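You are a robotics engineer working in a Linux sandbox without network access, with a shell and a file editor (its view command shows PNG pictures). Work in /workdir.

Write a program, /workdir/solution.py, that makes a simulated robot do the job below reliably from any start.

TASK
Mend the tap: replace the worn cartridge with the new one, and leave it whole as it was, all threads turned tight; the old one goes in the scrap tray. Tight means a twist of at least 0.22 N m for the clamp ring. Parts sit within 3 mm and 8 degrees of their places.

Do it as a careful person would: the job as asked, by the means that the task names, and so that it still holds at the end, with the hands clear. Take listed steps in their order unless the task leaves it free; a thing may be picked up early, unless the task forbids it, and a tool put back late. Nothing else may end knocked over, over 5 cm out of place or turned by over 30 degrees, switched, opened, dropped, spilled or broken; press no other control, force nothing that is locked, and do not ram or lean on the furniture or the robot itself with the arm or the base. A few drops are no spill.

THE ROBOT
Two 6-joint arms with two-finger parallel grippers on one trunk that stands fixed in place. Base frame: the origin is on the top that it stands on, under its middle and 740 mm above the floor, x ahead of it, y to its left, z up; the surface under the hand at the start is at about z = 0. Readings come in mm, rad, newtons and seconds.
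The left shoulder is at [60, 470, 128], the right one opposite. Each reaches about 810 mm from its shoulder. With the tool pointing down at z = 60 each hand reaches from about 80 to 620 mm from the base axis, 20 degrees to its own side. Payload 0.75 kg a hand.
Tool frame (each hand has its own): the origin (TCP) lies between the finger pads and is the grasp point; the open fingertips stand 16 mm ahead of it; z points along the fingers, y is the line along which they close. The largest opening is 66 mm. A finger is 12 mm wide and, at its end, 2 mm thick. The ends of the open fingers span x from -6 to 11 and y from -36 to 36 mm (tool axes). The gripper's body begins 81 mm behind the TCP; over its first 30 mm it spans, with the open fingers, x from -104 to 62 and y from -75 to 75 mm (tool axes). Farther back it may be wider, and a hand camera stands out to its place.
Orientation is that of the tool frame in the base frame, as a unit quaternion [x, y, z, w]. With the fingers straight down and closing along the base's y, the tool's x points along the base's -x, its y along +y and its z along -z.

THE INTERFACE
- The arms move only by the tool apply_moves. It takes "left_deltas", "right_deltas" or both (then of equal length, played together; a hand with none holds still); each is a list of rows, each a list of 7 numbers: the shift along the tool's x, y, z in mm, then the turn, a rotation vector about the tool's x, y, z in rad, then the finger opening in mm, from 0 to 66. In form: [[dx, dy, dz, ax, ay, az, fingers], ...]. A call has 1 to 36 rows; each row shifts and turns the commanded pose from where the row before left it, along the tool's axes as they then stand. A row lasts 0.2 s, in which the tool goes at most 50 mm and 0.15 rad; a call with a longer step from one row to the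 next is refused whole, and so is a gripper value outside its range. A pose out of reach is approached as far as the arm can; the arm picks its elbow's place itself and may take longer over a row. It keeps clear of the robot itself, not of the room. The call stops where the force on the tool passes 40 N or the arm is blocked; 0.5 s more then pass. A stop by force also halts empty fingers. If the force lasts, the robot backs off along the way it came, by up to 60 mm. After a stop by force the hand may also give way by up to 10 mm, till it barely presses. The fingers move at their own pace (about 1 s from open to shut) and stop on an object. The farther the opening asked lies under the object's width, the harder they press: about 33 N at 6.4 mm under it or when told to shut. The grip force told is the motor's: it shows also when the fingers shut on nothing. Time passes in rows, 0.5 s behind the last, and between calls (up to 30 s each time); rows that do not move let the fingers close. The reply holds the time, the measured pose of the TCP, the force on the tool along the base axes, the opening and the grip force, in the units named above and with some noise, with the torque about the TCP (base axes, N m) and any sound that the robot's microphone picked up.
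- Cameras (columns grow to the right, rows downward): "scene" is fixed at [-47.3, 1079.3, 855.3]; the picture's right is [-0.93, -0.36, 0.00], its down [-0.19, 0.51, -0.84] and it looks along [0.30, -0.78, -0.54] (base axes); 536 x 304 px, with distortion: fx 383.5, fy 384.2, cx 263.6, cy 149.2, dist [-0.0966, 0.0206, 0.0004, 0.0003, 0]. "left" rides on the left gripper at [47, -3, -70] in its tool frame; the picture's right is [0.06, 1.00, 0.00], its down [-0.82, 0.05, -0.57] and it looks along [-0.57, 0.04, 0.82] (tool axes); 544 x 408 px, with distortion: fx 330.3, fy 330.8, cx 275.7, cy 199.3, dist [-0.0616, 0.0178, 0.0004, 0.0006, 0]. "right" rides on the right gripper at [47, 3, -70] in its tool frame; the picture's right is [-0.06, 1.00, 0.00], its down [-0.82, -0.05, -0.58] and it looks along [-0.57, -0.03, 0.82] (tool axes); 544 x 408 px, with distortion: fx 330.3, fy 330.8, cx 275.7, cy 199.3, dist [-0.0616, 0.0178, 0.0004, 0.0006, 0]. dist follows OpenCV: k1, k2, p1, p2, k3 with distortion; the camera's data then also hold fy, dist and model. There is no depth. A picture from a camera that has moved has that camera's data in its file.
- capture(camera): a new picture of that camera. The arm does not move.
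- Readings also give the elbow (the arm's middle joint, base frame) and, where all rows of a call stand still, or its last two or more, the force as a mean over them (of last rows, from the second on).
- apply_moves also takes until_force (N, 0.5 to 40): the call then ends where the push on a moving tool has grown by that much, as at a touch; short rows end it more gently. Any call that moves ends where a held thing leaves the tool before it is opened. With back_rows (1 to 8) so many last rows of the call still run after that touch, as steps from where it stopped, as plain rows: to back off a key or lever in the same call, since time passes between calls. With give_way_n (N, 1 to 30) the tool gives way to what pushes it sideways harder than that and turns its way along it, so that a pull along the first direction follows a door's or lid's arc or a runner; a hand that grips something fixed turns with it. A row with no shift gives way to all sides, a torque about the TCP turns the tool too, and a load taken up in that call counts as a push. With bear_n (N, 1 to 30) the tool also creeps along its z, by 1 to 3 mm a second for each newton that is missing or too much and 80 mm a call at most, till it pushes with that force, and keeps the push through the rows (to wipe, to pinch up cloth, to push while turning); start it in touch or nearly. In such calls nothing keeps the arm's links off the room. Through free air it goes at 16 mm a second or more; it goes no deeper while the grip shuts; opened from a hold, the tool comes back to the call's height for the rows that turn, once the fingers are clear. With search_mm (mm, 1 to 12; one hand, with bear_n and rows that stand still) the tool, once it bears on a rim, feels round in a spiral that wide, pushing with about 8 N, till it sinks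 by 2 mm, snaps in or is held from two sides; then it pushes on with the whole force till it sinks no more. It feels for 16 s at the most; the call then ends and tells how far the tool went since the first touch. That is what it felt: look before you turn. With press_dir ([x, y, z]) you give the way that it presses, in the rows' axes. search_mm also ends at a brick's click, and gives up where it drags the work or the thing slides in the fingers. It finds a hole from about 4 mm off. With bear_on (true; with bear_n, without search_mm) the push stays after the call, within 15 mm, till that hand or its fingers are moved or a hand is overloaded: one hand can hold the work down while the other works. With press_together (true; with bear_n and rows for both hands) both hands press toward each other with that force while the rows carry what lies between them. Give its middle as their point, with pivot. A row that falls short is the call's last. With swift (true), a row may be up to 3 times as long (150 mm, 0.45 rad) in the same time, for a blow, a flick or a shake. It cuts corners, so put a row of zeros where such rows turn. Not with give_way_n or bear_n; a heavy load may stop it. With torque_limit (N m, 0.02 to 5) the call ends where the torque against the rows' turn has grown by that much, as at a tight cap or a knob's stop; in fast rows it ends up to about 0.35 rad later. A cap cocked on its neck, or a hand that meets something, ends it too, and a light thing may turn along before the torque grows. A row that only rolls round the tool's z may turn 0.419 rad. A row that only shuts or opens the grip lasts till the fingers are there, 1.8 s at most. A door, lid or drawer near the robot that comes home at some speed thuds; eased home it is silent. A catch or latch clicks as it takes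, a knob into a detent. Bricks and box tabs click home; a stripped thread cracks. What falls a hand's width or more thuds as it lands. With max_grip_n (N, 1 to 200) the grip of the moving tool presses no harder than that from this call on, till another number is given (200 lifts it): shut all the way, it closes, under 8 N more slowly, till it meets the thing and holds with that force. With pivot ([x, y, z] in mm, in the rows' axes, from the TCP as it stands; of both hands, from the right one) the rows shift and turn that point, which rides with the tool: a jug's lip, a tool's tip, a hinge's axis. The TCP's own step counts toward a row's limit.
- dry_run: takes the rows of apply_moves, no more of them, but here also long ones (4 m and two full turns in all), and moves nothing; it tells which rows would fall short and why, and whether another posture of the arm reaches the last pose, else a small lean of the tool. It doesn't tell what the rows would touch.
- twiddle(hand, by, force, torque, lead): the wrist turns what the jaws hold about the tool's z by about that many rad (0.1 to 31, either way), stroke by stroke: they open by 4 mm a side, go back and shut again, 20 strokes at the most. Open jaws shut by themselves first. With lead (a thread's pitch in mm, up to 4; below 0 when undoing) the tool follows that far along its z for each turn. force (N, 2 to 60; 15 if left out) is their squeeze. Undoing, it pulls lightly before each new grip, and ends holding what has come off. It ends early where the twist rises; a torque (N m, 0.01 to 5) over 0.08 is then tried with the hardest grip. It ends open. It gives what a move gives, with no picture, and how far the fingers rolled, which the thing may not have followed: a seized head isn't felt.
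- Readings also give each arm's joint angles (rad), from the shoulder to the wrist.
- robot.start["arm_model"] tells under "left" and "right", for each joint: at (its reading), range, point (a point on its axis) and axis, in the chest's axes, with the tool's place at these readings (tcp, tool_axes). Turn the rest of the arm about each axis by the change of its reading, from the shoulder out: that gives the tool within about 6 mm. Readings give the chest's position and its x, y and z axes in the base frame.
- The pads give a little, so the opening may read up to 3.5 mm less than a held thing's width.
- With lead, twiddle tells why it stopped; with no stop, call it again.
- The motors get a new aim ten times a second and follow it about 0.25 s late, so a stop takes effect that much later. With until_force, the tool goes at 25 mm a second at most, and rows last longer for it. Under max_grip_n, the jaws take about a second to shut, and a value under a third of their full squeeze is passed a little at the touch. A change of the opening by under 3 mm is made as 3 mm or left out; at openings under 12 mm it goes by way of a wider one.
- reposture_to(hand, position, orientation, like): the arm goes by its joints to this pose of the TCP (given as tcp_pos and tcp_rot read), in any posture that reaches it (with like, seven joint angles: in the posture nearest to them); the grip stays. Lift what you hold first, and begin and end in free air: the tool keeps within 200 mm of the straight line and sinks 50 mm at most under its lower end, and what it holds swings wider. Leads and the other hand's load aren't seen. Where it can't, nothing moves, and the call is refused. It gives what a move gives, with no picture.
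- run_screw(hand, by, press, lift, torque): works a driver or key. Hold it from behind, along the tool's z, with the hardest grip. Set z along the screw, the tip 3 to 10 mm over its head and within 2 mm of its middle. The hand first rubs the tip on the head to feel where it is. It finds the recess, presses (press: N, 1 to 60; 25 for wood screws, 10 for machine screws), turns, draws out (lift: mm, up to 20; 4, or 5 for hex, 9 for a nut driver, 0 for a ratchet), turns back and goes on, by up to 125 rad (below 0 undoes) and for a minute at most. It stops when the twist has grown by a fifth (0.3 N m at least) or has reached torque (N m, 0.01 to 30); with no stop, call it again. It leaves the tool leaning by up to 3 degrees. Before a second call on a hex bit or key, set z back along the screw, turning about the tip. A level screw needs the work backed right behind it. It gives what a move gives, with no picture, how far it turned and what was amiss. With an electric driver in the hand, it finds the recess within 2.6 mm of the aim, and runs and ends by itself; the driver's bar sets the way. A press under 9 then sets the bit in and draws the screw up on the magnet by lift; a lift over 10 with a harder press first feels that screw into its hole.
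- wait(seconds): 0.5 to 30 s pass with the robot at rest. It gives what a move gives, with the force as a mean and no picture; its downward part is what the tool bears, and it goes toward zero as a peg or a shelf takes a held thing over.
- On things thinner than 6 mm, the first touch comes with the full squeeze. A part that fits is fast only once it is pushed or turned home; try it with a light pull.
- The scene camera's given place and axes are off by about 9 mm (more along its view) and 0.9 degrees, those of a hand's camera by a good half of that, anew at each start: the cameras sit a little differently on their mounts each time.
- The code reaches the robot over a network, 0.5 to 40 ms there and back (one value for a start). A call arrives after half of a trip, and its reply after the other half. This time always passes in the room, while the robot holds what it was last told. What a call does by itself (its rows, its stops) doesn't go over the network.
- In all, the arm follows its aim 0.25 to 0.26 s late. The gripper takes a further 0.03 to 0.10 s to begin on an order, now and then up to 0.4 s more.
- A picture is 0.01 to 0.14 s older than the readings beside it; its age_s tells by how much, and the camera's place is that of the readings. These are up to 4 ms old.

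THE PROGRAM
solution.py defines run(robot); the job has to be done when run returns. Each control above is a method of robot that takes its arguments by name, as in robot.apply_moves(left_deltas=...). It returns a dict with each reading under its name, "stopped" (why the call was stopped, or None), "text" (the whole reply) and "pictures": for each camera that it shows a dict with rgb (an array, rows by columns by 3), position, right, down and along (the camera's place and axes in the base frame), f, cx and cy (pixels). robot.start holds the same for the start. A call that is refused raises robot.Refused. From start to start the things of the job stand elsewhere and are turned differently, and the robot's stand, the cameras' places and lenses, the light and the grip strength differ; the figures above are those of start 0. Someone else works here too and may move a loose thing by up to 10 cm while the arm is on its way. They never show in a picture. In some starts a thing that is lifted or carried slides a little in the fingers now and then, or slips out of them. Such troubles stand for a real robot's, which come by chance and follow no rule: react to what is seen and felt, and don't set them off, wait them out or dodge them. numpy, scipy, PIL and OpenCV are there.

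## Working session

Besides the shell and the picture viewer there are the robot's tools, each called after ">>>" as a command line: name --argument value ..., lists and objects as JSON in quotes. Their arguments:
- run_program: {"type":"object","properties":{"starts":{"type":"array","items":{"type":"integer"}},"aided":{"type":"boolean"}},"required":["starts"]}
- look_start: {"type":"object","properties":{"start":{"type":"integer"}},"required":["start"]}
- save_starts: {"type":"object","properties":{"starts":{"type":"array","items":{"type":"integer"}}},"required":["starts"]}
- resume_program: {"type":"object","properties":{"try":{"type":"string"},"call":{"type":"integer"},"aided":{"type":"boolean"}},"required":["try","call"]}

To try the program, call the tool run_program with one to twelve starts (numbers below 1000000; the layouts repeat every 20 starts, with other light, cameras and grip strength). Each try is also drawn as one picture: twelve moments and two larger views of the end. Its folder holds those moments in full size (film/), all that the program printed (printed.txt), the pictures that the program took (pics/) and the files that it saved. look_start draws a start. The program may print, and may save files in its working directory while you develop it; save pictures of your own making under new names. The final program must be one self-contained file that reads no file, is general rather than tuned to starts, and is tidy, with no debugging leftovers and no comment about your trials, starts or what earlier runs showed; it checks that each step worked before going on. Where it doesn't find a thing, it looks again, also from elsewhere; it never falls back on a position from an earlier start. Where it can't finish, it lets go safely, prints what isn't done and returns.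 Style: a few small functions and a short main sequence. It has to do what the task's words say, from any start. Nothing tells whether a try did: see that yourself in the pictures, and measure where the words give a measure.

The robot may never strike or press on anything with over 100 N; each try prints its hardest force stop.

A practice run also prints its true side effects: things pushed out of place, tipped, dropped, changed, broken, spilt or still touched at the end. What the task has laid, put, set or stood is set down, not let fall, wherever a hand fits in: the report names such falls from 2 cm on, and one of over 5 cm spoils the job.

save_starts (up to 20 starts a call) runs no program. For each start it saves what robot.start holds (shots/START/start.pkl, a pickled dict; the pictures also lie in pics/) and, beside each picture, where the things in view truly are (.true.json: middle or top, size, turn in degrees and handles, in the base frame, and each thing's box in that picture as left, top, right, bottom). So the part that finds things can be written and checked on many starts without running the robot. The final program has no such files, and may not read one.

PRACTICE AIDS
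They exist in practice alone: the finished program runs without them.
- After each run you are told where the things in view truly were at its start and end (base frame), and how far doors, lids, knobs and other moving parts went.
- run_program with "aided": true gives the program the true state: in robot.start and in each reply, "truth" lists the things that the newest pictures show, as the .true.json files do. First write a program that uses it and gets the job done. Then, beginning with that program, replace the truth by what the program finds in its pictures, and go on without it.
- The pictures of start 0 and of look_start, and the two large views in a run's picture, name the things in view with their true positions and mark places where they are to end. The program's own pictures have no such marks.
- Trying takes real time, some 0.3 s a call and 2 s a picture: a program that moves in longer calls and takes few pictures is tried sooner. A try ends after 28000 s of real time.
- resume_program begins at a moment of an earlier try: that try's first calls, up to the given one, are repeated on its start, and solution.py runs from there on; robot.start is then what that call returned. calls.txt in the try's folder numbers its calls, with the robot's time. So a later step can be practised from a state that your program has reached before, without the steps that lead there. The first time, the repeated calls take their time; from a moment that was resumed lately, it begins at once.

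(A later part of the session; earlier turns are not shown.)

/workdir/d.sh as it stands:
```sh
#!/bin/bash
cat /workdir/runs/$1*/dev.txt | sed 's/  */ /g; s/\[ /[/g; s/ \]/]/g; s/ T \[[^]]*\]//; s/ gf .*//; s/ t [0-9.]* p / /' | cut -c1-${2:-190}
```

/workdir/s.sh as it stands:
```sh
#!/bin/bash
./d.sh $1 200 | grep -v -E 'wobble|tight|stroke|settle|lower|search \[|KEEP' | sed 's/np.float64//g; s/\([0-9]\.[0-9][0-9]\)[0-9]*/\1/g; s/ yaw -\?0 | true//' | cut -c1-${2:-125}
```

```bash
cd /workdir && ./d.sh 051_start168 150 | awk -F'[][]' '$2>=355 && $2<=500' | grep -v -E "room|ground|lower" | sed 's/ yaw -\?0 | true//' | head -70
```

```text
[356] DROP shroud [-7.16 75.56 215.15]
[357] !! thud, thud
[358] Trying again: the shroud is slipping from the fingers.
[358] BRING shroud to_tap
[363] search [0.29 0.3 0.29 0.29 0.31 0.24 0.24 0.29 0.32 0.31 0.32 0.34]
[363] search 179 shroud l 0.34 [-22.6 123.9 46.] tilt [-0. 0.] ERR [-114.6 -151.1 0.] tilt 180 
[365] search [0.19 0.19 0.18 0.17 0.21 0.25 0.22 0.24 0.21 0.23 0.21 0.21]
[365] search 179 shroud l 0.23 [-42.8 124.2 46.] tilt [0. 0.] ERR [-134.8 -150.8 -0.] tilt 180 
[367] search [0.26 0.25 0.26 0.26 0.34 0.33 0.27 0.3 0.36 0.38 0.37 0.38]
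[367] search 179 shroud l 0.38 [90. 274.7 46.] tilt [0. -0.] ERR [-2. -0.3 0.] tilt 180 
[369] search [0.35 0.36 0.35 0.36 0.27 0.25 0.23 0.23 0.43 0.33 0.42 0.42]
[369] search 179 shroud l 0.43 [90.7 276.1 46.] tilt [-0. 0.] ERR [-1.3 1.1 -0.] tilt 180 
[370] grip [0. 2.44] 195.3
[372] locate shroud l 0.22 [91. 277.5 45.8] tilt [-0. 0.] ERR [-1. 2.5 -0.2] tilt 180 
[372] Trying again: the shroud is no longer where it was.
[372] BRING shroud to_tap
[377] search [0.47 0.46 0.46 0.47 0.3 0.19 0.27 0.32 0.56 0.56 0.55 0.56]
[377] search 179 shroud l 0.56 [91.2 276.4 46.] tilt [-0. -0.] ERR [-0.8 1.4 0.] tilt 180 
[379] search [0.36 0.37 0.37 0.37 0.25 0.26 0.15 0.23 0.4 0.4 0.4 0.39]
[379] search 179 shroud l 0.40 [90.7 276.2 46.] tilt [0. 0.] ERR [-1.3 1.2 0.] tilt 180 
[380] grip [-0.52 2.44] 195.9
[382] locate shroud l 0.34 [91.7 276.9 44.7] tilt [0. 0.] ERR [-0.3 1.9 -1.3] tilt 180 
[384] settle 2 [1.14 0.12 -1.02] [0.14 0.04 0.05]
[385] locate shroud l 0.21 [99.5 276.9 43.9] tilt [0. -0.] ERR [5.5 4.9 -2.1] tilt 180 
[385] Trying again: the shroud is no longer where it was.
[385] BRING shroud to_tap
[390] search [0.48 0.49 0.49 0.48 0.32 -0.08 0.29 0.29 0.57 0.56 0.56 0.56]
[390] search 179 shroud l 0.57 [92.8 274.3 46.] tilt [-0. 0.] ERR [-1.2 1.3 0.] tilt 180 
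[392] search [0.36 0.36 0.35 0.36 0.26 0.26 0.17 0.01 0.38 0.38 0.37 0.38]
[392] search 179 shroud l 0.38 [92.3 273.3 46.] tilt [0. -0.] ERR [-1.7 0.3 -0.] tilt 180 
[393] grip [0.52 2.44] 195.9
[395] locate shroud l 0.42 [91.3 275.1 44.7] tilt [0. -0.] ERR [-2.7 2.1 -1.3] tilt 180 
[398] settle 3 [-0.66 -0.41 -0.48] [0.08 0.17 -0.03]
[399] locate shroud l 0.50 [93.7 275.1 45.1] tilt [0. -0.] ERR [-2.3 2.1 -0.9] tilt 180 
[400] settle 1 [0.78 0.2 -0.86] [-0.06 -0.29 0.07]
[401] locate shroud l 0.50 [95.7 274.1 45.2] tilt [0. 0.] ERR [-2.3 2.1 -0.8] tilt 180 
[402] settle 1 [1.19 0.03 -0.53] [-0.01 0.23 0.08]
[403] locate shroud l 0.50 [97.5 273.6 45.3] tilt [0. -0.] ERR [-2.5 1.6 -0.7] tilt 180 
[404] settle 1 [-0.51 0.5 0.9] [0.16 -0.2 -0.24]
[405] locate shroud l 0.49 [100.1 272.2 45.2] tilt [0. -0.] ERR [-2.9 2.2 -0.8] tilt 180 
[407] settle 2 [-0.38 -0.78 -0.51] [0.16 0.12 0.31]
[407] Trying again: the hand does not get to the shroud.
[407] BRING shroud to_tap
[412] search [0.34 0.34 0.34 0.35 0.22 0.22 0.23 0.22 0.43 0.44 0.45 0.44]
[412] search 179 shroud l 0.45 [103.7 270.9 46.] tilt [0. -0.] 
[414] search [0.3 0.29 0.29 0.29 0.2 0.2 0.19 0.21 0.37 0.38 0.37 0.36]
[414] search 179 shroud l 0.38 [103. 270.4 46.] tilt [-0. 0.] 
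[415] grip [0.79 2.44] 196.1
[417] locate shroud l 0.37 [102.8 271.6 44.9] tilt [0. 0.] 
[419] settle 2 [0.11 0.51 -1.01] [-0.17 0.22 -0.01]
[420] locate shroud l 0.37 [108.4 266.2 45.5] tilt [0. -0.] 
[421] settle 1 [-0.29 -0.63 0.17] [0.05 0.13 0.19]
[422] locate shroud l 0.35 [116.4 265.7 44.3] tilt [0. -0.] 
[423] settle 1 [-0.23 0.17 -0.25] [0.24 -0.05 -0.13]
[424] locate shroud l 0.38 [111.1 257.8 45.4] tilt [0. -0.] 
[425] settle 1 [0.05 -0.46 0.33] [-0.25 -0.1 -0.17]
[426] locate shroud l 0.34 [112.4 254.4 48.4] tilt [0. -0.] ERR [-1.6 1.4 2.4] tilt 180 
[427] settle 1 [0.48 -0.01 -0.87] [0.1 -0.04 0.22]
[427] Trying again: the hand does not get to the shroud.
[427] BRING shroud to_tap
[432] search [0.31 0.31 0.31 0.31 0.23 -0.06 0.24 -0.08 0.45 0.45 0.44 0.45]
[432] search 179 shroud l 0.45 [112.6 251.3 46.] tilt [0. 0.] ERR [-0.4 1.3 -0.] tilt 180 
[434] search [0.25 0.25 0.25 0.25 0.19 0.26 0.28 0.23 0.39 0.38 0.39 0.38]
[434] search 179 shroud l 0.39 [111.9 250.9 46.] tilt [0. 0.] ERR [-1.1 0.9 0.] tilt 180 
[435] grip [-0.52 2.44] 195.9
[437] locate shroud l 0.34 [111.7 251.8 45.] tilt [0. 0.] ERR [-1.3 1.8 -1.] tilt 180 
[440] settle 3 [0.29 -0.21 0.46] [0.06 0.15 -0.17]
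[441] locate shroud l 0.38 [112.7 247.7 45.3] tilt [0. 0.] 
[442] settle 1 [0.84 -0.02 0.62] [0.08 -0.22 -0.06]
[443] locate shroud l 0.41 [113.2 245.2 45.3] tilt [0. 0.] ERR [-1.8 1.2 -0.7] tilt 180 
```

```bash
cd /workdir && f(){ ./d.sh $1 150 | awk -F'[][]' "\$2>=$2 && \$2<=$3" | grep -v -E "ground|lower|settle|search \[|room (ring|worn|new|shroud)" | sed 's/ yaw -\?0 | true//; s/tilt \[[^]]*\] ERR/ERR/' | cut -c1-115; }; f 051_start170 200 305 | grep -v held; echo; f 051_start170 476 545 | grep -v held; echo; f 051_start173 60 200 | grep -E "DROP|new|!!|search . (lever|shroud)" | head -40
```

```text
[201] !! pop
[201] lift l [3.12 -1.29 196.1] tilt [1.74 0.95] yaw -0.1 F [0.7 -1.5 -6.1] w 48.2
[203] lift l [3.68 -1.92 211.6] tilt [1.51 0.84] yaw -0.1 F [-0.2 -0.2 -6.6] w 48.2
[205] DROP shroud [-59.55 69.47 216.6]
[206] !! thud
[207] Trying again: the shroud is slipping from the fingers.
[207] BRING shroud to_table
[212] search 179 shroud l 0.27 [-32.8 117. 46.] ERR [205.2 -52. 0.] tilt 180 
[214] search 179 shroud l 0.26 [-46.7 121.6 46.] ERR [191.3 -47.4 -0.] tilt 180 
[215] grip [0. 2.44] 211.6
[215] room lever 16.285530039876793 [-9.81]
[217] locate lever l 0.58 [-27.4 127.2 -0.] ERR [-0.5 -0.6 -0.] tilt 0 
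[218] grip [0. 0.] 83.5
[220] locate lever l 0.47 [-28.5 127.3 0.3] ERR [-1.7 -0.5 0.3] tilt 0 
[223] locate lever l 0.52 [-28.7 128.2 0.5] ERR [-1.8 0.3 0.5] tilt 0 
[240] Trying again: the lever stood too close to the shroud.
[240] BRING shroud to_table
[244] search 90 shroud l 0.39 [10.1 22.9 25.2] ERR [249.2 -123.2 2.2] tilt 180 
[246] search 89 shroud l 0.12 [-16.4 60.3 25.2] ERR [221.4 -131.7 2.2] tilt 180 
[248] search 179 shroud l 0.24 [79.3 128.3 46.] ERR [317.3 -40.7 -0.] tilt 180 
[250] search 89 shroud l 0.27 [82.7 171.3 25.2] ERR [337.1 -13.8 2.2] tilt 180 
[252] search 0 shroud l 0.25 [109.3 188.2 0.] ERR [347.3 19.2 0.] tilt 180 
[256] search 0 shroud l 0.29 [-126. 59.4 -0.] ERR [112. -109.6 -0.] tilt 180 
[258] search 179 shroud l -0.05 [-109.2 47.2 46.] ERR [128.8 -121.8 -0.] tilt 180 
[260] locate shroud l -0.36 [-121.9 51.9 -0.] ERR [116.1 -117.1 -0.] tilt 180 
[260] search 179 shroud l 0.32 [48.5 203.6 46.] ERR [286.5 34.6 -0.] tilt 180 
[262] search 179 shroud l 0.18 [83.5 170.7 46.] ERR [321.5 1.7 -0.] tilt 180 
[264] search 89 shroud l 0.19 [-93.7 -92.8 25.2] ERR [160.6 -245.5 2.2] tilt 180 
[266] search 179 shroud l 0.35 [114.9 177.1 46.] ERR [352.9 8.1 -0.] tilt 180 
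[268] search 179 shroud l 0.24 [101.6 166.6 46.] ERR [339.6 -2.4 0.] tilt 180 
[270] search 0 shroud l 0.23 [-100.3 -160.2 0.] ERR [137.7 -329.2 0.] tilt 180 
[272] search 89 shroud l 0.25 [208.8 -8.4 25.2] ERR [444.6 -200.3 2.2] tilt 180 
[274] search 179 shroud l 0.36 [123.9 166.7 46.] ERR [361.9 -2.3 0.] tilt 180 
[276] search 179 shroud l 0.29 [108.4 162.8 46.] ERR [346.4 -6.2 0.] tilt 180 
[277] grip [-1.31 2.44] 212.9
[277] room lever 16.28553181636528 [-0.82]
[279] locate lever l 0.57 [117.9 175.9 -0.] ERR [-0. 0.8 -0.] tilt 0 
[280] grip [0. 0.] 83.5
[282] locate lever l 0.49 [116.6 176. 1.] ERR [-1.4 0.9 1.] tilt 0 
[285] locate lever l 0.50 [116. 176.4 0.9] ERR [-1.9 1.2 0.9] yaw -1 | true tilt 0 
[301] Trying again: the lever stood too close to the shroud.
[301] BRING shroud to_table
[305] search 0 shroud l 0.31 [76.3 269. 0.] ERR [314.3 100. 0.] tilt 180 

[476] Trying again: the lever stood too close to the shroud.
[476] BRING shroud to_table
[480] search 179 shroud l 0.03 [-14.7 12.7 46.] ERR [223.3 -156.3 0.] tilt 180 
[482] search 179 shroud l 0.25 [-97.2 136.5 46.] ERR [140.8 -32.5 -0.] tilt 180 
[484] search 179 shroud l 0.31 [57. 140.8 46.] ERR [295. -28.2 -0.] tilt 180 
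[486] search 179 shroud l 0.26 [50.2 143.9 46.] ERR [288.2 -25.1 -0.] tilt 180 
[487] grip [0. 2.44] 211.6
[487] room lever 16.285547187750552 [-9.81]
[489] locate lever l 0.61 [68.4 154.9 -0.] ERR [0.2 0.2 -0.] yaw 1 | true tilt 0 
[490] grip [0. 0.] 83.5
[492] locate lever l 0.46 [67.1 154.7 0.4] ERR [-1. -0.2 0.4] tilt 0 
[495] locate lever l 0.49 [66.7 155.2 0.6] ERR [-1.4 0.5 0.6] yaw 1 | true tilt 0 
[511] Trying again: the lever stood too close to the shroud.
[511] BRING shroud to_table
[515] search 0 shroud l 0.36 [122.7 33.3 -0.] ERR [360.7 -135.7 -0.] tilt 180 
[517] search 179 shroud l -0.34 [157.7 58.7 46.] ERR [395.7 -110.3 -0.] tilt 180 
[521] locate shroud l -0.30 [123.1 34.6 0.] ERR [361.1 -134.4 0.] tilt 180 
[521] search 90 shroud l 0.24 [-21. 23. 25.2] ERR [216.7 -123. 2.2] tilt 180 
[523] locate shroud l -0.33 [132.5 33. -0.] ERR [370.5 -136. -0.] tilt 180 
[523] search 89 shroud l 0.10 [223.6 58.4 25.2] ERR [463.5 -87.7 2.2] tilt 180 
[525] locate shroud l -0.34 [114.5 34.4 -0.] ERR [352.5 -134.6 -0.] tilt 180 
[525] search 0 shroud l 0.30 [89.5 138. 0.] ERR [327.5 -31. 0.] tilt 180 
[527] search 90 shroud l -0.07 [30.6 171.6 25.2] ERR [280.8 -16.9 2.2] tilt 180 
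[529] locate shroud l 0.05 [81.4 145.7 0.] ERR [319.4 -23.3 0.] tilt 180 
[529] search 0 shroud l 0.27 [125.4 -70.8 -0.] ERR [363.4 -239.8 -0.] tilt 180 
[531] search 0 shroud l 0.12 [158.1 -45.5 0.] ERR [396.1 -214.5 0.] tilt 180 
[533] locate shroud l -0.36 [129.4 -76.9 -0.] ERR [367.4 -245.9 -0.] tilt 180 
[533] search 179 shroud l 0.35 [61.4 343.5 46.] ERR [299.4 174.5 0.] tilt 180 
[535] search 90 shroud l -0.02 [-8.8 382.9 25.2] ERR [247.1 199.5 2.2] tilt 180 
[537] search 179 shroud l 0.33 [-120. 136.8 46.] ERR [118. -32.2 -0.] tilt 180 
[539] search 0 shroud l 0.26 [-133.4 138.8 -0.] ERR [104.6 -30.2 -0.] tilt 180 
[541] search 89 shroud l 0.15 [127.8 134.4 25.2] ERR [388.5 -31. 2.2] tilt 180 
[543] search 0 shroud l 0.34 [3.3 -110.1 -0.] ERR [241.3 -279.1 -0.] tilt 180 
[545] search 89 shroud l 0.12 [-25.9 -53.5 25.2] ERR [212.4 -245.5 2.2] tilt 180 

[66] DROP lever [-32.55 107.97 202.81]
[73] search 0 lever l 0.55 [-32.3 137.1 -0.] ERR [0.1 1. 0.] tilt 0 
[75] search 0 lever l 0.62 [-33.2 136.8 -0.] ERR [-0.8 0.6 -0.] tilt 0 
[111] !! pop
[113] DROP shroud [-29.91 34.83 211.38]
[157] locate new l -0.26 [-13.7 118.5 0.] ERR [-12.5 -116.8 19.2] yaw 118 | true tilt 90 
[157] search 0 new l -0.14 [6.7 200. -0.] ERR [7.4 -34.8 19.2] yaw 92 | true tilt 90 
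[159] locate new l -0.26 [-26.4 112.6 -0.] ERR [-25.9 -121.1 19.2] yaw 51 | true tilt 90 
[159] search 90 new l 0.24 [-6.3 236.2 15.1] ERR [15.1 -24.9 2.6] yaw 125 | true tilt 90 
[161] locate new l -0.19 [-33.1 111.3 -0.] ERR [-32.6 -122.9 19.2] yaw 70 | true tilt 90 
[161] search 89 new l -0.26 [64.8 -20.9 15.1] ERR [92.9 -234.2 2.6] yaw 76 | true tilt 90 
[163] locate new l -0.36 [-17.9 124.7 -0.] ERR [-16.6 -110.6 19.2] yaw 120 | true tilt 90 
[163] search 90 new l -0.24 [25.9 23.3 15.1] ERR [29.1 -177.5 2.6] yaw 36 | true tilt 90 
[165] locate new l -0.21 [-23.2 125. -0.] ERR [-22.2 -110.2 19.2] yaw 113 | true tilt 90 
[165] search 0 new l 0.03 [-6.3 212.8 0.] ERR [-5.5 -22.2 19.2] yaw 101 | true tilt 90 
[167] locate new l -0.36 [-21.8 116.1 -0.] ERR [-20.5 -119.2 19.3] yaw 122 | true tilt 90 
[167] search 0 new l 0.18 [14.7 206.4 -0.] ERR [18.1 -26.9 19.2] yaw -92 | true tilt 90 
[169] locate new l -0.36 [-17.6 127.4 -0.] ERR [-17.1 -106.4 19.3] yaw 52 | true tilt 90 
[169] search 89 new l 0.09 [10.5 196.8 15.1] ERR [7.2 -4.4 2.6] yaw 94 | true tilt 90 
[171] locate new l -0.36 [-22.8 113.9 -0.] ERR [-21.6 -121.3 19.3] yaw 116 | true tilt 90 
[171] search 0 new l -0.25 [13.4 284.8 0.] ERR [15.6 49.3 19.2] yaw 160 | true tilt 90 
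[173] locate new l -0.36 [-20. 128.3 0.] ERR [-18.8 -106.9 19.3] yaw 116 | true tilt 90 
[173] search 0 new l -0.15 [-91.9 182.4 0.] ERR [-89. -50.4 19.3] yaw -68 | true tilt 90 
[175] locate new l -0.30 [-16.4 122.5 -0.] ERR [-15.7 -112.1 19.2] yaw 85 | true tilt 90 
[175] search 0 new l -0.16 [-145.5 195. -0.] ERR [-142.8 -37.6 19.2] yaw -55 | true tilt 90 
[177] locate new l -0.36 [-19.9 115.2 -0.] ERR [-19.1 -119.7 19.3] yaw 100 | true tilt 90 
[177] search 90 new l 0.22 [16.2 208.1 15.1] ERR [2.8 3.6 2.6] yaw 28 | true tilt 90 
[179] locate new l -0.36 [-24.1 115.9 0.] ERR [-22.8 -119.4 19.2] yaw 121 | true tilt 90 
[179] search 0 new l -0.18 [69.1 254.1 0.] ERR [71.5 21.6 19.2] yaw -44 | true tilt 90 
[181] locate new l -0.10 [-29.1 129.8 -0.] ERR [-28.4 -103.4 19.3] yaw 32 | true tilt 90 
[181] search 89 new l -0.14 [-134.6 -196.6 15.1] ERR [-106.5 -410. 2.6] yaw 93 | true tilt 90 
[183] locate new l -0.36 [-22.2 116.1 -0.] ERR [-21. -119.2 19.3] yaw 117 | true tilt 90 
[183] search 0 new l -0.21 [142.2 371.5 -0.] ERR [144.8 136.2 19.2] yaw 174 | true tilt 90 
[185] locate new l -0.36 [-21.3 114.5 -0.] ERR [-20. -120.8 19.3] yaw 122 | true tilt 90 
[185] search 0 new l -0.20 [93.2 348. -0.] ERR [94.9 112.5 19.2] yaw 137 | true tilt 90 
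[187] locate new l -0.36 [-22.1 115.4 -0.] ERR [-20.8 -119.9 19.3] yaw 121 | true tilt 90 
[187] search 89 new l -0.25 [122.5 358.7 15.1] ERR [134.5 156.4 2.6] yaw 99 | true tilt 90 
[189] locate new l -0.36 [-20.9 116.7 0.] ERR [-19.7 -118.5 19.3] yaw 118 | true tilt 90 
[189] search 0 new l -0.18 [99.6 412. -0.] ERR [100.5 178.9 19.2] yaw 22 | true tilt 90 
[191] locate new l -0.36 [-21. 114.7 -0.] ERR [-20.1 -120.4 19.2] yaw 104 | true tilt 90 
```

```bash
cd /workdir && f(){ ./d.sh $1 150 | awk -F'[][]' "\$2>=$2 && \$2<=$3" | grep -v -E "ground|lower|settle|search \[|room (ring|worn|new|shroud)" | sed 's/ yaw -\?0 | true//; s/tilt \[[^]]*\] ERR/ERR/' | cut -c1-115; }; f 051_start172 95 320 | grep -E "DROP|!!|search [0-9]+ lever . 0\.(2[5-9]|[3-9])|Trying|grip"; echo; f 051_start169 112 310 | grep -v held | head -60
```

```text
[96] DROP lever [-18.1 89.31 196.04]
[97] !! thud
[98] Trying again: the lever is slipping from the fingers.
[103] search 89 lever l 0.28 [18.7 54.2 22.1] ERR [-127.7 24. -28.1] yaw 142 | true tilt 41 
[107] search 90 lever l 0.31 [38.2 87.6 22.1] ERR [-106.3 34.4 -28.1] yaw 118 | true tilt 41 
[109] search 174 lever l 0.30 [99.3 23.2 27.9] ERR [13.7 -0.1 -32.2] yaw -25 | true tilt 41 
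[119] search 89 lever l 0.39 [112.6 160.6 22.1] ERR [-21. 151. -24.1] yaw 42 | true tilt 34 
[125] search 90 lever l 0.27 [-158.6 -75.5 22.1] ERR [-303.9 -94.3 -24.1] yaw 68 | true tilt 33 
[127] search 90 lever l 0.32 [-113. 412.4 22.1] ERR [-244.9 340.7 -24.1] yaw -125 | true tilt 33 
[129] search 90 lever l 0.55 [-116.6 -187.4 22.1] ERR [-258.6 -252.3 -24.1] yaw 152 | true tilt 33 
[131] search 89 lever l 0.29 [-97.6 -218.1 22.1] ERR [-215.9 -292.7 -24.1] yaw -102 | true tilt 33 
[140] search 174 lever l 0.44 [-182.9 -235.6 27.9] ERR [-270.1 -268.5 -28.2] yaw -30 | true tilt 33 
[142] search 89 lever l 0.31 [-225.1 -254.5 22.1] ERR [-309.9 -285.1 -24.1] yaw 4 | true tilt 33 
[148] Trying again: the left hand does not find the lever.
[153] search 90 lever r 0.34 [-50.6 -296.3 22.1] ERR [-194.8 -313.7 -24.1] yaw 65 | true tilt 33 
[159] search 90 lever r 0.33 [-134.4 -190.9 22.1] ERR [-229. -256.4 -24.1] yaw -122 | true tilt 33 
[165] search 0 lever r 0.25 [-140. -310. 0.] ERR [-232.8 -366.1 -23.] yaw -76 | true tilt 33 
[173] search 90 lever r 0.29 [-77.5 -211.6 22.1] ERR [-201.9 -285.6 -24.1] yaw -112 | true tilt 33 
[182] Trying again: the right hand does not find the lever.
[187] search 90 lever l 0.27 [-45.2 46. 22.1] ERR [-132.3 21.6 -24.1] yaw -47 | true tilt 33 
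[197] search 0 lever l 0.28 [97.8 25.1 -0.] ERR [9.4 -10.1 -23.] yaw -34 | true tilt 33 
[203] search 89 lever l 0.29 [-91.5 391.5 22.1] ERR [-240.3 367.1 -24.1] yaw 79 | true tilt 33 
[207] search 174 lever l 0.35 [96.9 26.7 27.9] ERR [3.3 6.7 -28.2] yaw -4 | true tilt 33 
[211] search 174 lever l 0.32 [111.4 24.6 27.9] ERR [19.2 2.8 -28.2] yaw -8 | true tilt 33 
[216] search 90 lever l 0.65 [-101.9 -241.5 22.1] ERR [-192.8 -303.1 -24.1] yaw -113 | true tilt 33 
[221] search 90 lever l 0.37 [287.6 33.9 22.1] ERR [135.2 -9.8 -24.1] yaw 112 | true tilt 33 
[227] search 174 lever l 0.39 [88.7 421.2 27.9] ERR [-9.4 402.8 -5.2] yaw 16 | true tilt 0 
[231] search 174 lever l 0.46 [-195.9 -240.4 27.9] ERR [-290.1 -268.3 -5.2] yaw -3 | true tilt 0 
[234] search 90 lever l 0.27 [-221.1 -277.7 22.1] ERR [-324.1 -286.1 -1.1] yaw 3 | true tilt 0 
[242] search 89 lever l 0.29 [214.7 495.9 22.1] ERR [55.5 455.9 -1.1] yaw -156 | true tilt 0 
[246] search 174 lever l 0.30 [263.1 532.8 27.9] ERR [149.5 527.3 -5.2] yaw 53 | true tilt 0 
[246] Trying again: the left hand does not find the lever.
[253] search 89 lever r 0.37 [-51.3 -293.2 22.1] ERR [-202.8 -306. -1.1] yaw 93 | true tilt 0 
[261] search 90 lever r 0.40 [-135.4 -191.6 22.1] ERR [-236.5 -251.6 -1.1] yaw -94 | true tilt 0 
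[269] search 90 lever r 0.31 [-105.2 -310.4 22.1] ERR [-228.2 -310.9 -1.1] yaw 102 | true tilt 0 
[277] search 90 lever r 0.34 [-82.3 -211. 22.1] ERR [-212.8 -280.2 -1.1] yaw -84 | true tilt 0 
[286] Trying again: the right hand does not find the lever.
[291] search 90 lever l 0.27 [-45.4 44.6 22.1] ERR [-139.6 25.3 -1.1] yaw -20 | true tilt 0 
[293] search 0 lever l 0.48 [96.7 27.3 0.] ERR [0.5 0.6 -0.] tilt 0 
[295] search 0 lever l 0.59 [96.3 27.2 -0.] ERR [0.1 0.5 0.] tilt 0 
[296] grip [0. -0.3] 30.2

[112] !! pop
[112] lift l [-1.97 -0.83 194.21] tilt [1.47 0.94] yaw -0.4 F [-0.5 0.4 -5.5] w 48.0
[114] lift l [-2.4 -0.59 211.7] tilt [1.24 0.7] yaw -0.6 F [-2.7 3.2 -5.6] w 48.0
[116] DROP shroud [-58.53 64.87 216.7]
[117] !! thud
[118] Trying again: the shroud is slipping from the fingers.
[118] BRING shroud to_table
[123] search 179 shroud l 0.39 [-28.2 120.6 46.] tilt [0. 0.] 
[125] search 179 shroud l 0.30 [-30.2 128.9 46.] tilt [-0. -0.] 
[126] grip [-0.26 2.44] 213.1
[126] room lever 17.522270121673735 [-9.81]
[128] locate lever l 0.60 [-28.5 129. -0.] tilt [-0. 0.] 
[129] grip [0. 0.] 83.5
[131] locate lever l 0.50 [-29. 129.3 0.8] tilt [0. 0.] 
[134] locate lever l 0.51 [-28.7 129.7 0.4] tilt [0. 0.] 
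[150] Trying again: the lever stood too close to the shroud.
[150] BRING shroud to_table
[154] search 0 shroud l 0.05 [29.5 55.4 -0.] tilt [-0. -0.] 
[156] search 0 shroud l 0.24 [135.5 -1.4 0.] tilt [-0. -0.] 
[158] search 179 shroud l 0.29 [-75. 283.7 46.] tilt [-0. 0.] 
[160] search 179 shroud l 0.29 [-91.1 277.1 46.] tilt [0. 0.] 
[161] grip [0.26 2.44] 211.9
[161] room lever 16.285529689849785 [-9.81]
[164] locate lever l 0.59 [-82.3 290.3 0.] tilt [-0. 0.] 
[165] grip [0. 0.] 83.5
[167] locate lever l 0.52 [-83.5 290.6 0.4] tilt [0. -0.] 
[170] locate lever l 0.50 [-83.1 291.4 1.1] tilt [-0. -0.] 
[186] Trying again: the lever stood too close to the shroud.
[186] BRING shroud to_table
[190] search 0 shroud l 0.29 [25.9 223.7 -0.] tilt [0. -0.] 
[192] search 90 shroud l 0.16 [65.8 153.4 25.2] tilt [-35.6 44.9] 
[194] locate shroud l -0.35 [28.8 232.1 -0.] tilt [0. -0.] 
[194] search 0 shroud l 0.32 [-181.2 476.5 0.] tilt [-0. -0.] 
[196] search 89 shroud l 0.13 [-236.1 428.3 25.2] tilt [53.4 20.7] 
[200] Trying again: the left arm did not get there: it fell short.
[200] BRING shroud to_table
[204] locate shroud l -0.25 [-188.8 473.4 0.] tilt [0. 0.] 
[204] search 179 shroud l 0.19 [-118.9 563.5 46.] tilt [0. -0.] 
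[206] locate shroud l -0.06 [-190.9 466.6 0.] tilt [0. -0.] 
[206] search 0 shroud l 0.20 [-12.3 436. -0.] tilt [0. 0.] 
[208] locate shroud l -0.30 [-178.1 478. -0.] tilt [-0. 0.] 
[208] search 179 shroud l 0.23 [74. 542.3 46.] tilt [0. 0.] 
[210] locate shroud l 0.07 [-171.2 478.7 -0.] tilt [0. -0.] 
[210] search 179 shroud l 0.22 [2.3 282.3 46.] tilt [-0. -0.] 
[212] locate shroud l -0.17 [-172. 484. 0.] tilt [0. -0.] 
[212] search 0 shroud l 0.33 [-106.4 475.4 0.] tilt [0. 0.] 
[214] search 179 shroud l 0.08 [-140.8 445.8 46.] tilt [-0. -0.] 
[216] locate shroud l -0.29 [-100.5 477.2 0.] tilt [-0. 0.] 
[216] search 179 shroud l 0.23 [176.6 499.4 46.] tilt [0. 0.] 
[219] locate shroud l 0.00 [-96.5 472.7 0.] tilt [0. -0.] 
[219] search 179 shroud l 0.35 [-240. 240.6 46.] tilt [0. -0.] 
[221] search 179 shroud l 0.53 [-241.8 239.7 46.] tilt [-0. 0.] 
[222] grip [0. 2.44] 195.3
[222] room lever -9.814451649721313 [-9.81]
[225] locate shroud l 0.40 [-244.6 241.8 44.1] tilt [-0. 0.] 
[228] locate shroud l 0.23 [-240.5 239.9 46.6] tilt [-0. 0.] 
[228] Trying again: the shroud is no longer where it was.
[228] BRING shroud to_table
[233] search 179 shroud l 0.48 [-241.2 239.4 46.] tilt [0. -0.] 
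[235] search 179 shroud l 0.49 [-241.9 239.5 46.] tilt [0. 0.] 
```

>>> run_program --starts '[14503]' --aided false

```text
start 14503: the program ran to its end; ended at 736 s after 431 calls; force stops 0; side effects: none; picture: runs/052_start14503/film.png
truly, at the start (base frame, mm): new cartridge middle [306.0, -58.0, 33.0], turned 61.0 degrees; tap lever middle [320.0, 100.0, 157.0], turned -90.0 degrees; chrome shroud middle [350.0, 100.0, 115.0], turned -90.0 degrees; scrap tray top [186.0, -111.0, 4.0], turned 44.0 degrees; scrap tray middle [186.0, -111.0, 13.0], turned 44.0 degrees; leaflet middle [567.0, 270.0, 133.0], turned -79.0 degrees
truly, at the end (base frame, mm): tap lever middle [320.0, 100.0, 157.0], turned -90.0 degrees; chrome shroud middle [350.0, 100.0, 115.0], turned -90.0 degrees; worn cartridge middle [185.0, -110.0, 37.0], turned -92.0 degrees; scrap tray top [186.0, -111.0, 4.0], turned 44.0 degrees; scrap tray middle [186.0, -111.0, 13.0], turned 44.0 degrees; leaflet middle [567.0, 270.0, 133.0], turned -79.0 degrees
The tap is mended.
```

View /workdir/runs/051_start170/film.png

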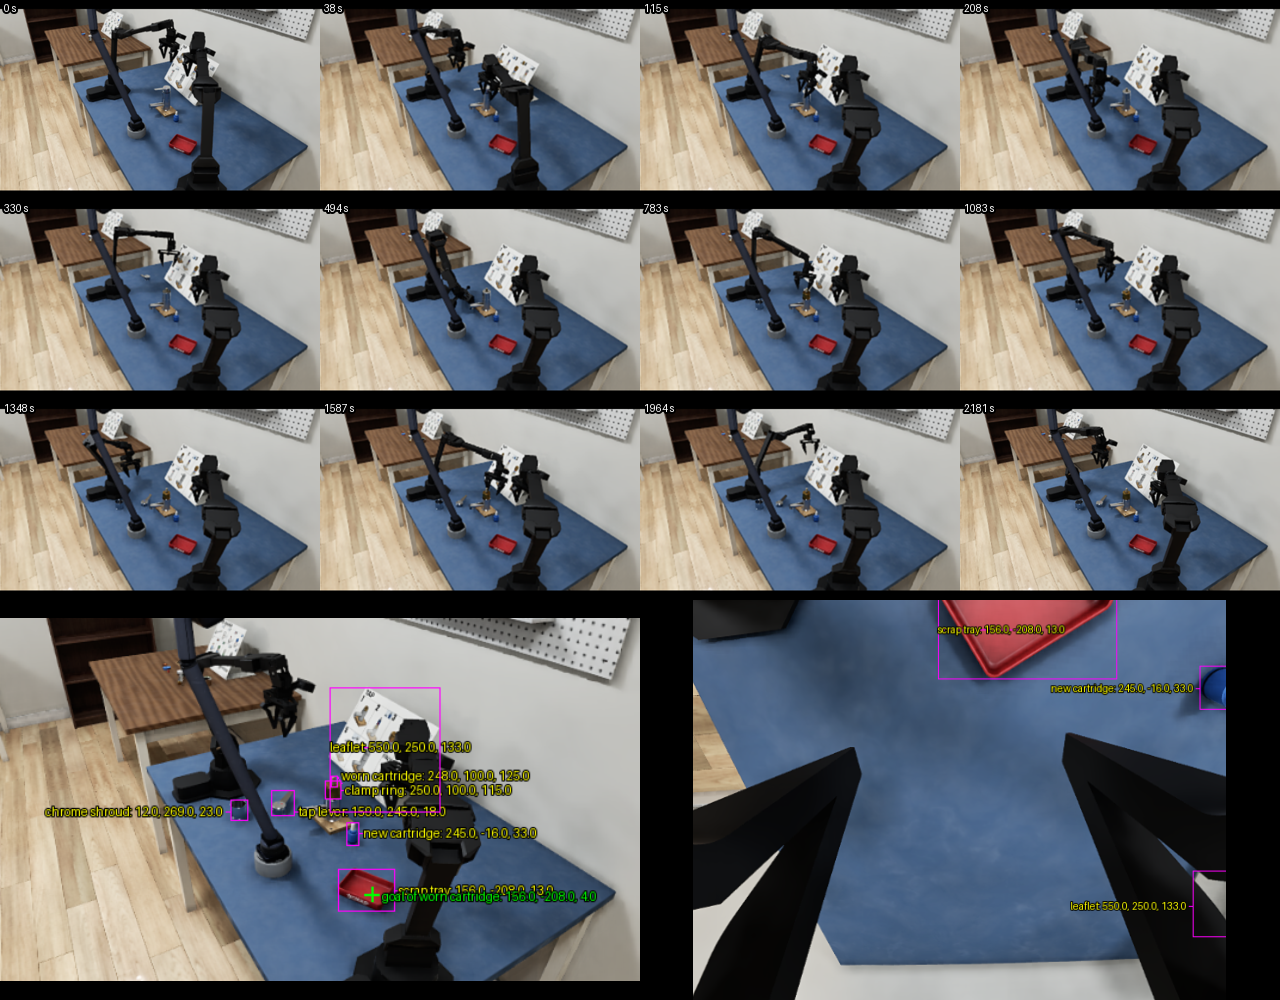

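```bash
cd /workdir && sed -n 1,75p src/g_work.py | grep -v "^$" | sed -n 12,40p; grep -n "def workspace" -A20 src/f_bench.py; grep -n "def find(" -A16 src/g_work.py; grep -n "def look_closer" -A13 src/g_work.py; grep -n "def pick_up" -A24 src/g_work.py; grep -n "def landing" -A10 src/g_work.py
```

```text
    """How much it counts against a loose part's pose that other things than table or tray show around it."""
    body = np.zeros_like(view.red)
    view.blot(body, carry(pose, part.shape.hull))
    around = cv2.dilate(np.uint8(np.isnan(body)), np.ones((15, 15))) > np.isnan(body)
    ground = (bare_table(view) + view.colour("red"))[around & (view.rgb.max(-1) > 45)] > 0
    return .5 * max(.8 - ground.sum() / (ground.size + 1), 0)
def search(view, part, place, reach):
    """Looks for a loose part around a place, however it stands or lies; tells whether it is there."""
    guesses = [part.resting(place * (1, 1, 0), turn(UP * yaw) @ turn((0, tilt, 0)) @ turn(UP * roll))
               for tilt, roll in np.radians(part.rests) for yaw in np.arange(4) * np.pi / 2]
    fits = [fit_shape(view, part.looks(guess), guess, (reach, reach, 0, 0, 0, .9)) for guess in guesses]
    fits = [(pose, score - astray(view, part, pose)) for pose, score in fits]
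    pose, score = max(fits, key=lambda fit: fit[1] - .08 * lies(fit[0]))  # much passes for a lying part
    print('   search', np.array([f[1] for f in fits])); report(view.arm, part, 'search %d' % np.degrees(tilt_of(pose)), pose, score)  #DEV
    if score > part.found:
        part.pose = pose
    return score > part.found
def check_load(arm):
    """Looks how the load sits between the fingers, which may hide it in a slanting grip; gives the view."""
    part, view = arm.load, arm.look()
    part.pose = arm.pose @ arm.held
    spread = np.array([6, 1, 8, .01, .25, 0 if part.shape.round else .12])
    for scale in (1, 2.5):
        pose, score = fit_shape(view, part.looks(part.pose), part.pose, scale * spread, arm.pose[:3, :3])
        report(arm, part, 'held', pose, score)  #DEV
        if score > (.8 * SEEN if arm.holds_squarely() else SURE):
            part.pose, arm.held = pose, inverse(arm.pose) @ pose
            return view
    if arm.holds_squarely():
75:    def workspace(self, arm):
76-        """The cells at which an arm can work with its fingers down."""
77-        reach, mast = self.distance(arm.shoulder), self.left.from_base((0, 0, 0))
78-        ahead = (self.distance(mast) > 110) & (self.CELLS[..., 0] > mast[0] + 70)
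79-        return ahead & (reach > 200) & (reach < REACH - 10)
80-
81-    def outward(self, arm, place):
82-        """Places that cover the open table in an arm's reach, from a first one outward."""
83-        far = unseen = self.distance(place)
84-        while np.isfinite(unseen.min()):
85-            yield place
86-            far[self.distance(place) < 105] = np.inf
87-            low = cv2.dilate(self.heights(), np.ones((15, 15))) < 190
88-            unseen = np.where(self.workspace(arm) & low, far, np.inf)
89-            place = self.CELLS.reshape(-1, 3)[unseen.argmin()]
90-
91-    def free_spot(self, part, arms, near):
92-        """A place on the bare table for a part, with room for the hand and in the arms' reach."""
93-        room, elbow_room = [5 * cv2.distanceTransform(np.uint8(self.heights(part) <= height), cv2.DIST_L2, 5)
94-                            for height in (0, part.grip + 70)]
95-        if part is self.lever:
84:def find(bench, arm, part):
85-    """Finds a loose part, looking at further places until it shows."""
86-    arm.opening = 66.
87-    for place in bench.outward(arm, part.middle):
88-        view = look_down(bench, arm, place, (-30, 0, 270))
89-        bench.note(view)
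90-        if tilt_of(part.pose) < .01 and locate(view, part, 10, 0, .8, least=SURE):
91-            return
92-        if search(view, part, place, 120) and look_closer(bench, arm, part):
93-            return
94-    part.pose = frame(arm.from_base((250, -200 * arm.sign, 0)))  # where the other arm takes up the search
95-    raise Failed(f"the {arm.side} hand does not find the {part.name}")
96-
97-
98-def bulge(view, pose):
99-    """By how many mm the blue body sticks out where a cartridge at this pose has its key."""
100-    ray, blue = grid(4, 1.5, .25, 29.) - (18, 0, 0), view.colour("blue")
71:def look_closer(bench, arm, part):
72-    """Looks at a part again; along its axis if it lies, which tells its top from its foot."""
73-    for _ in range(3):
74-        axis = part.pose[:3, 2]
75-        x, y, _ = -axis * np.sign(axis @ arm.inward(part.place))
76-        view = look_down(bench, arm, part.middle, (-100, 0, 160), np.arctan2(y, x) if lies(part.pose) else None)
77-        if not search(view, part, part.middle, 35):
78-            break
79-        if abs(axis @ part.pose[:3, 2]) > .9:
80-            return True
81-    return False
82-
83-
84-def find(bench, arm, part):
187:def pick_up(bench, arm, part):
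188-    """Grips a loose part, looking again at each stage of the way down."""
189-    if part is bench.new and stands(part.pose):
190-        find_key(bench, arm, part)
191-    arm.fingers(part.width + 26)
192-    grip = choose_grip(bench, arm, part)
193-    if not stands(part.pose):
194-        make_room(bench, arm, part, part.pose @ grip)
195-    travel(bench, arm, raised(part.pose @ grip @ frame((0, 0, -25)), 20))
196-    for _ in range(5):
197-        if not locate(arm.look(), part, 8):
198-            raise Failed(f"the {part.name} is no longer where it was")
199-        miss = gap(arm.pose, part.pose @ grip)
200-        if np.hypot(*miss[:2]) < 1.8 and abs(miss[2]) < 2.5:
201-            close_on(arm, part)
202-            arm.shift(UP * 50, 12)
203-            return
204-        arm.settle(part.pose @ grip, 1.2, 2)
205-    raise Failed(f"the hand does not get to the {part.name}")
206-
207-
208-def lower(arm, depth, push, step=3.):
209-    """Sinks by up to depth until the hand bears with that push, and eases off; tells whether it did."""
210-    top, free, asked = arm.place[2], arm.force[2], 0
211-    while top - arm.place[2] < depth and asked < depth + 2 * push:
228:def landing(bench, arm, place):
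229-    """The pose in which to let go of the load at a place: as upright as the hand can hold it."""
230-    lean = np.arctan2(arm.held[0, 2], -arm.held[2, 2])
231-    tilt = turn(arm.held[1, :3] * (np.clip(lean, -LEAN, LEAN) - lean))
232-    poses = [arm.load.resting(place, turn(UP * yaw) @ tilt) for yaw in np.radians(range(0, 360, 30))]
233-    hands = [pose @ inverse(arm.held) for pose in poses]
234-    spins = np.array([abs(arm.unwound(hand) - arm.unwound(arm.pose)) for hand in hands])
235-    return poses[np.argmin(awkwardness(bench, arm, hands, arm.load) + 3 * spins)]
236-
237-
238-def set_down(bench, arm, place, colour):
```

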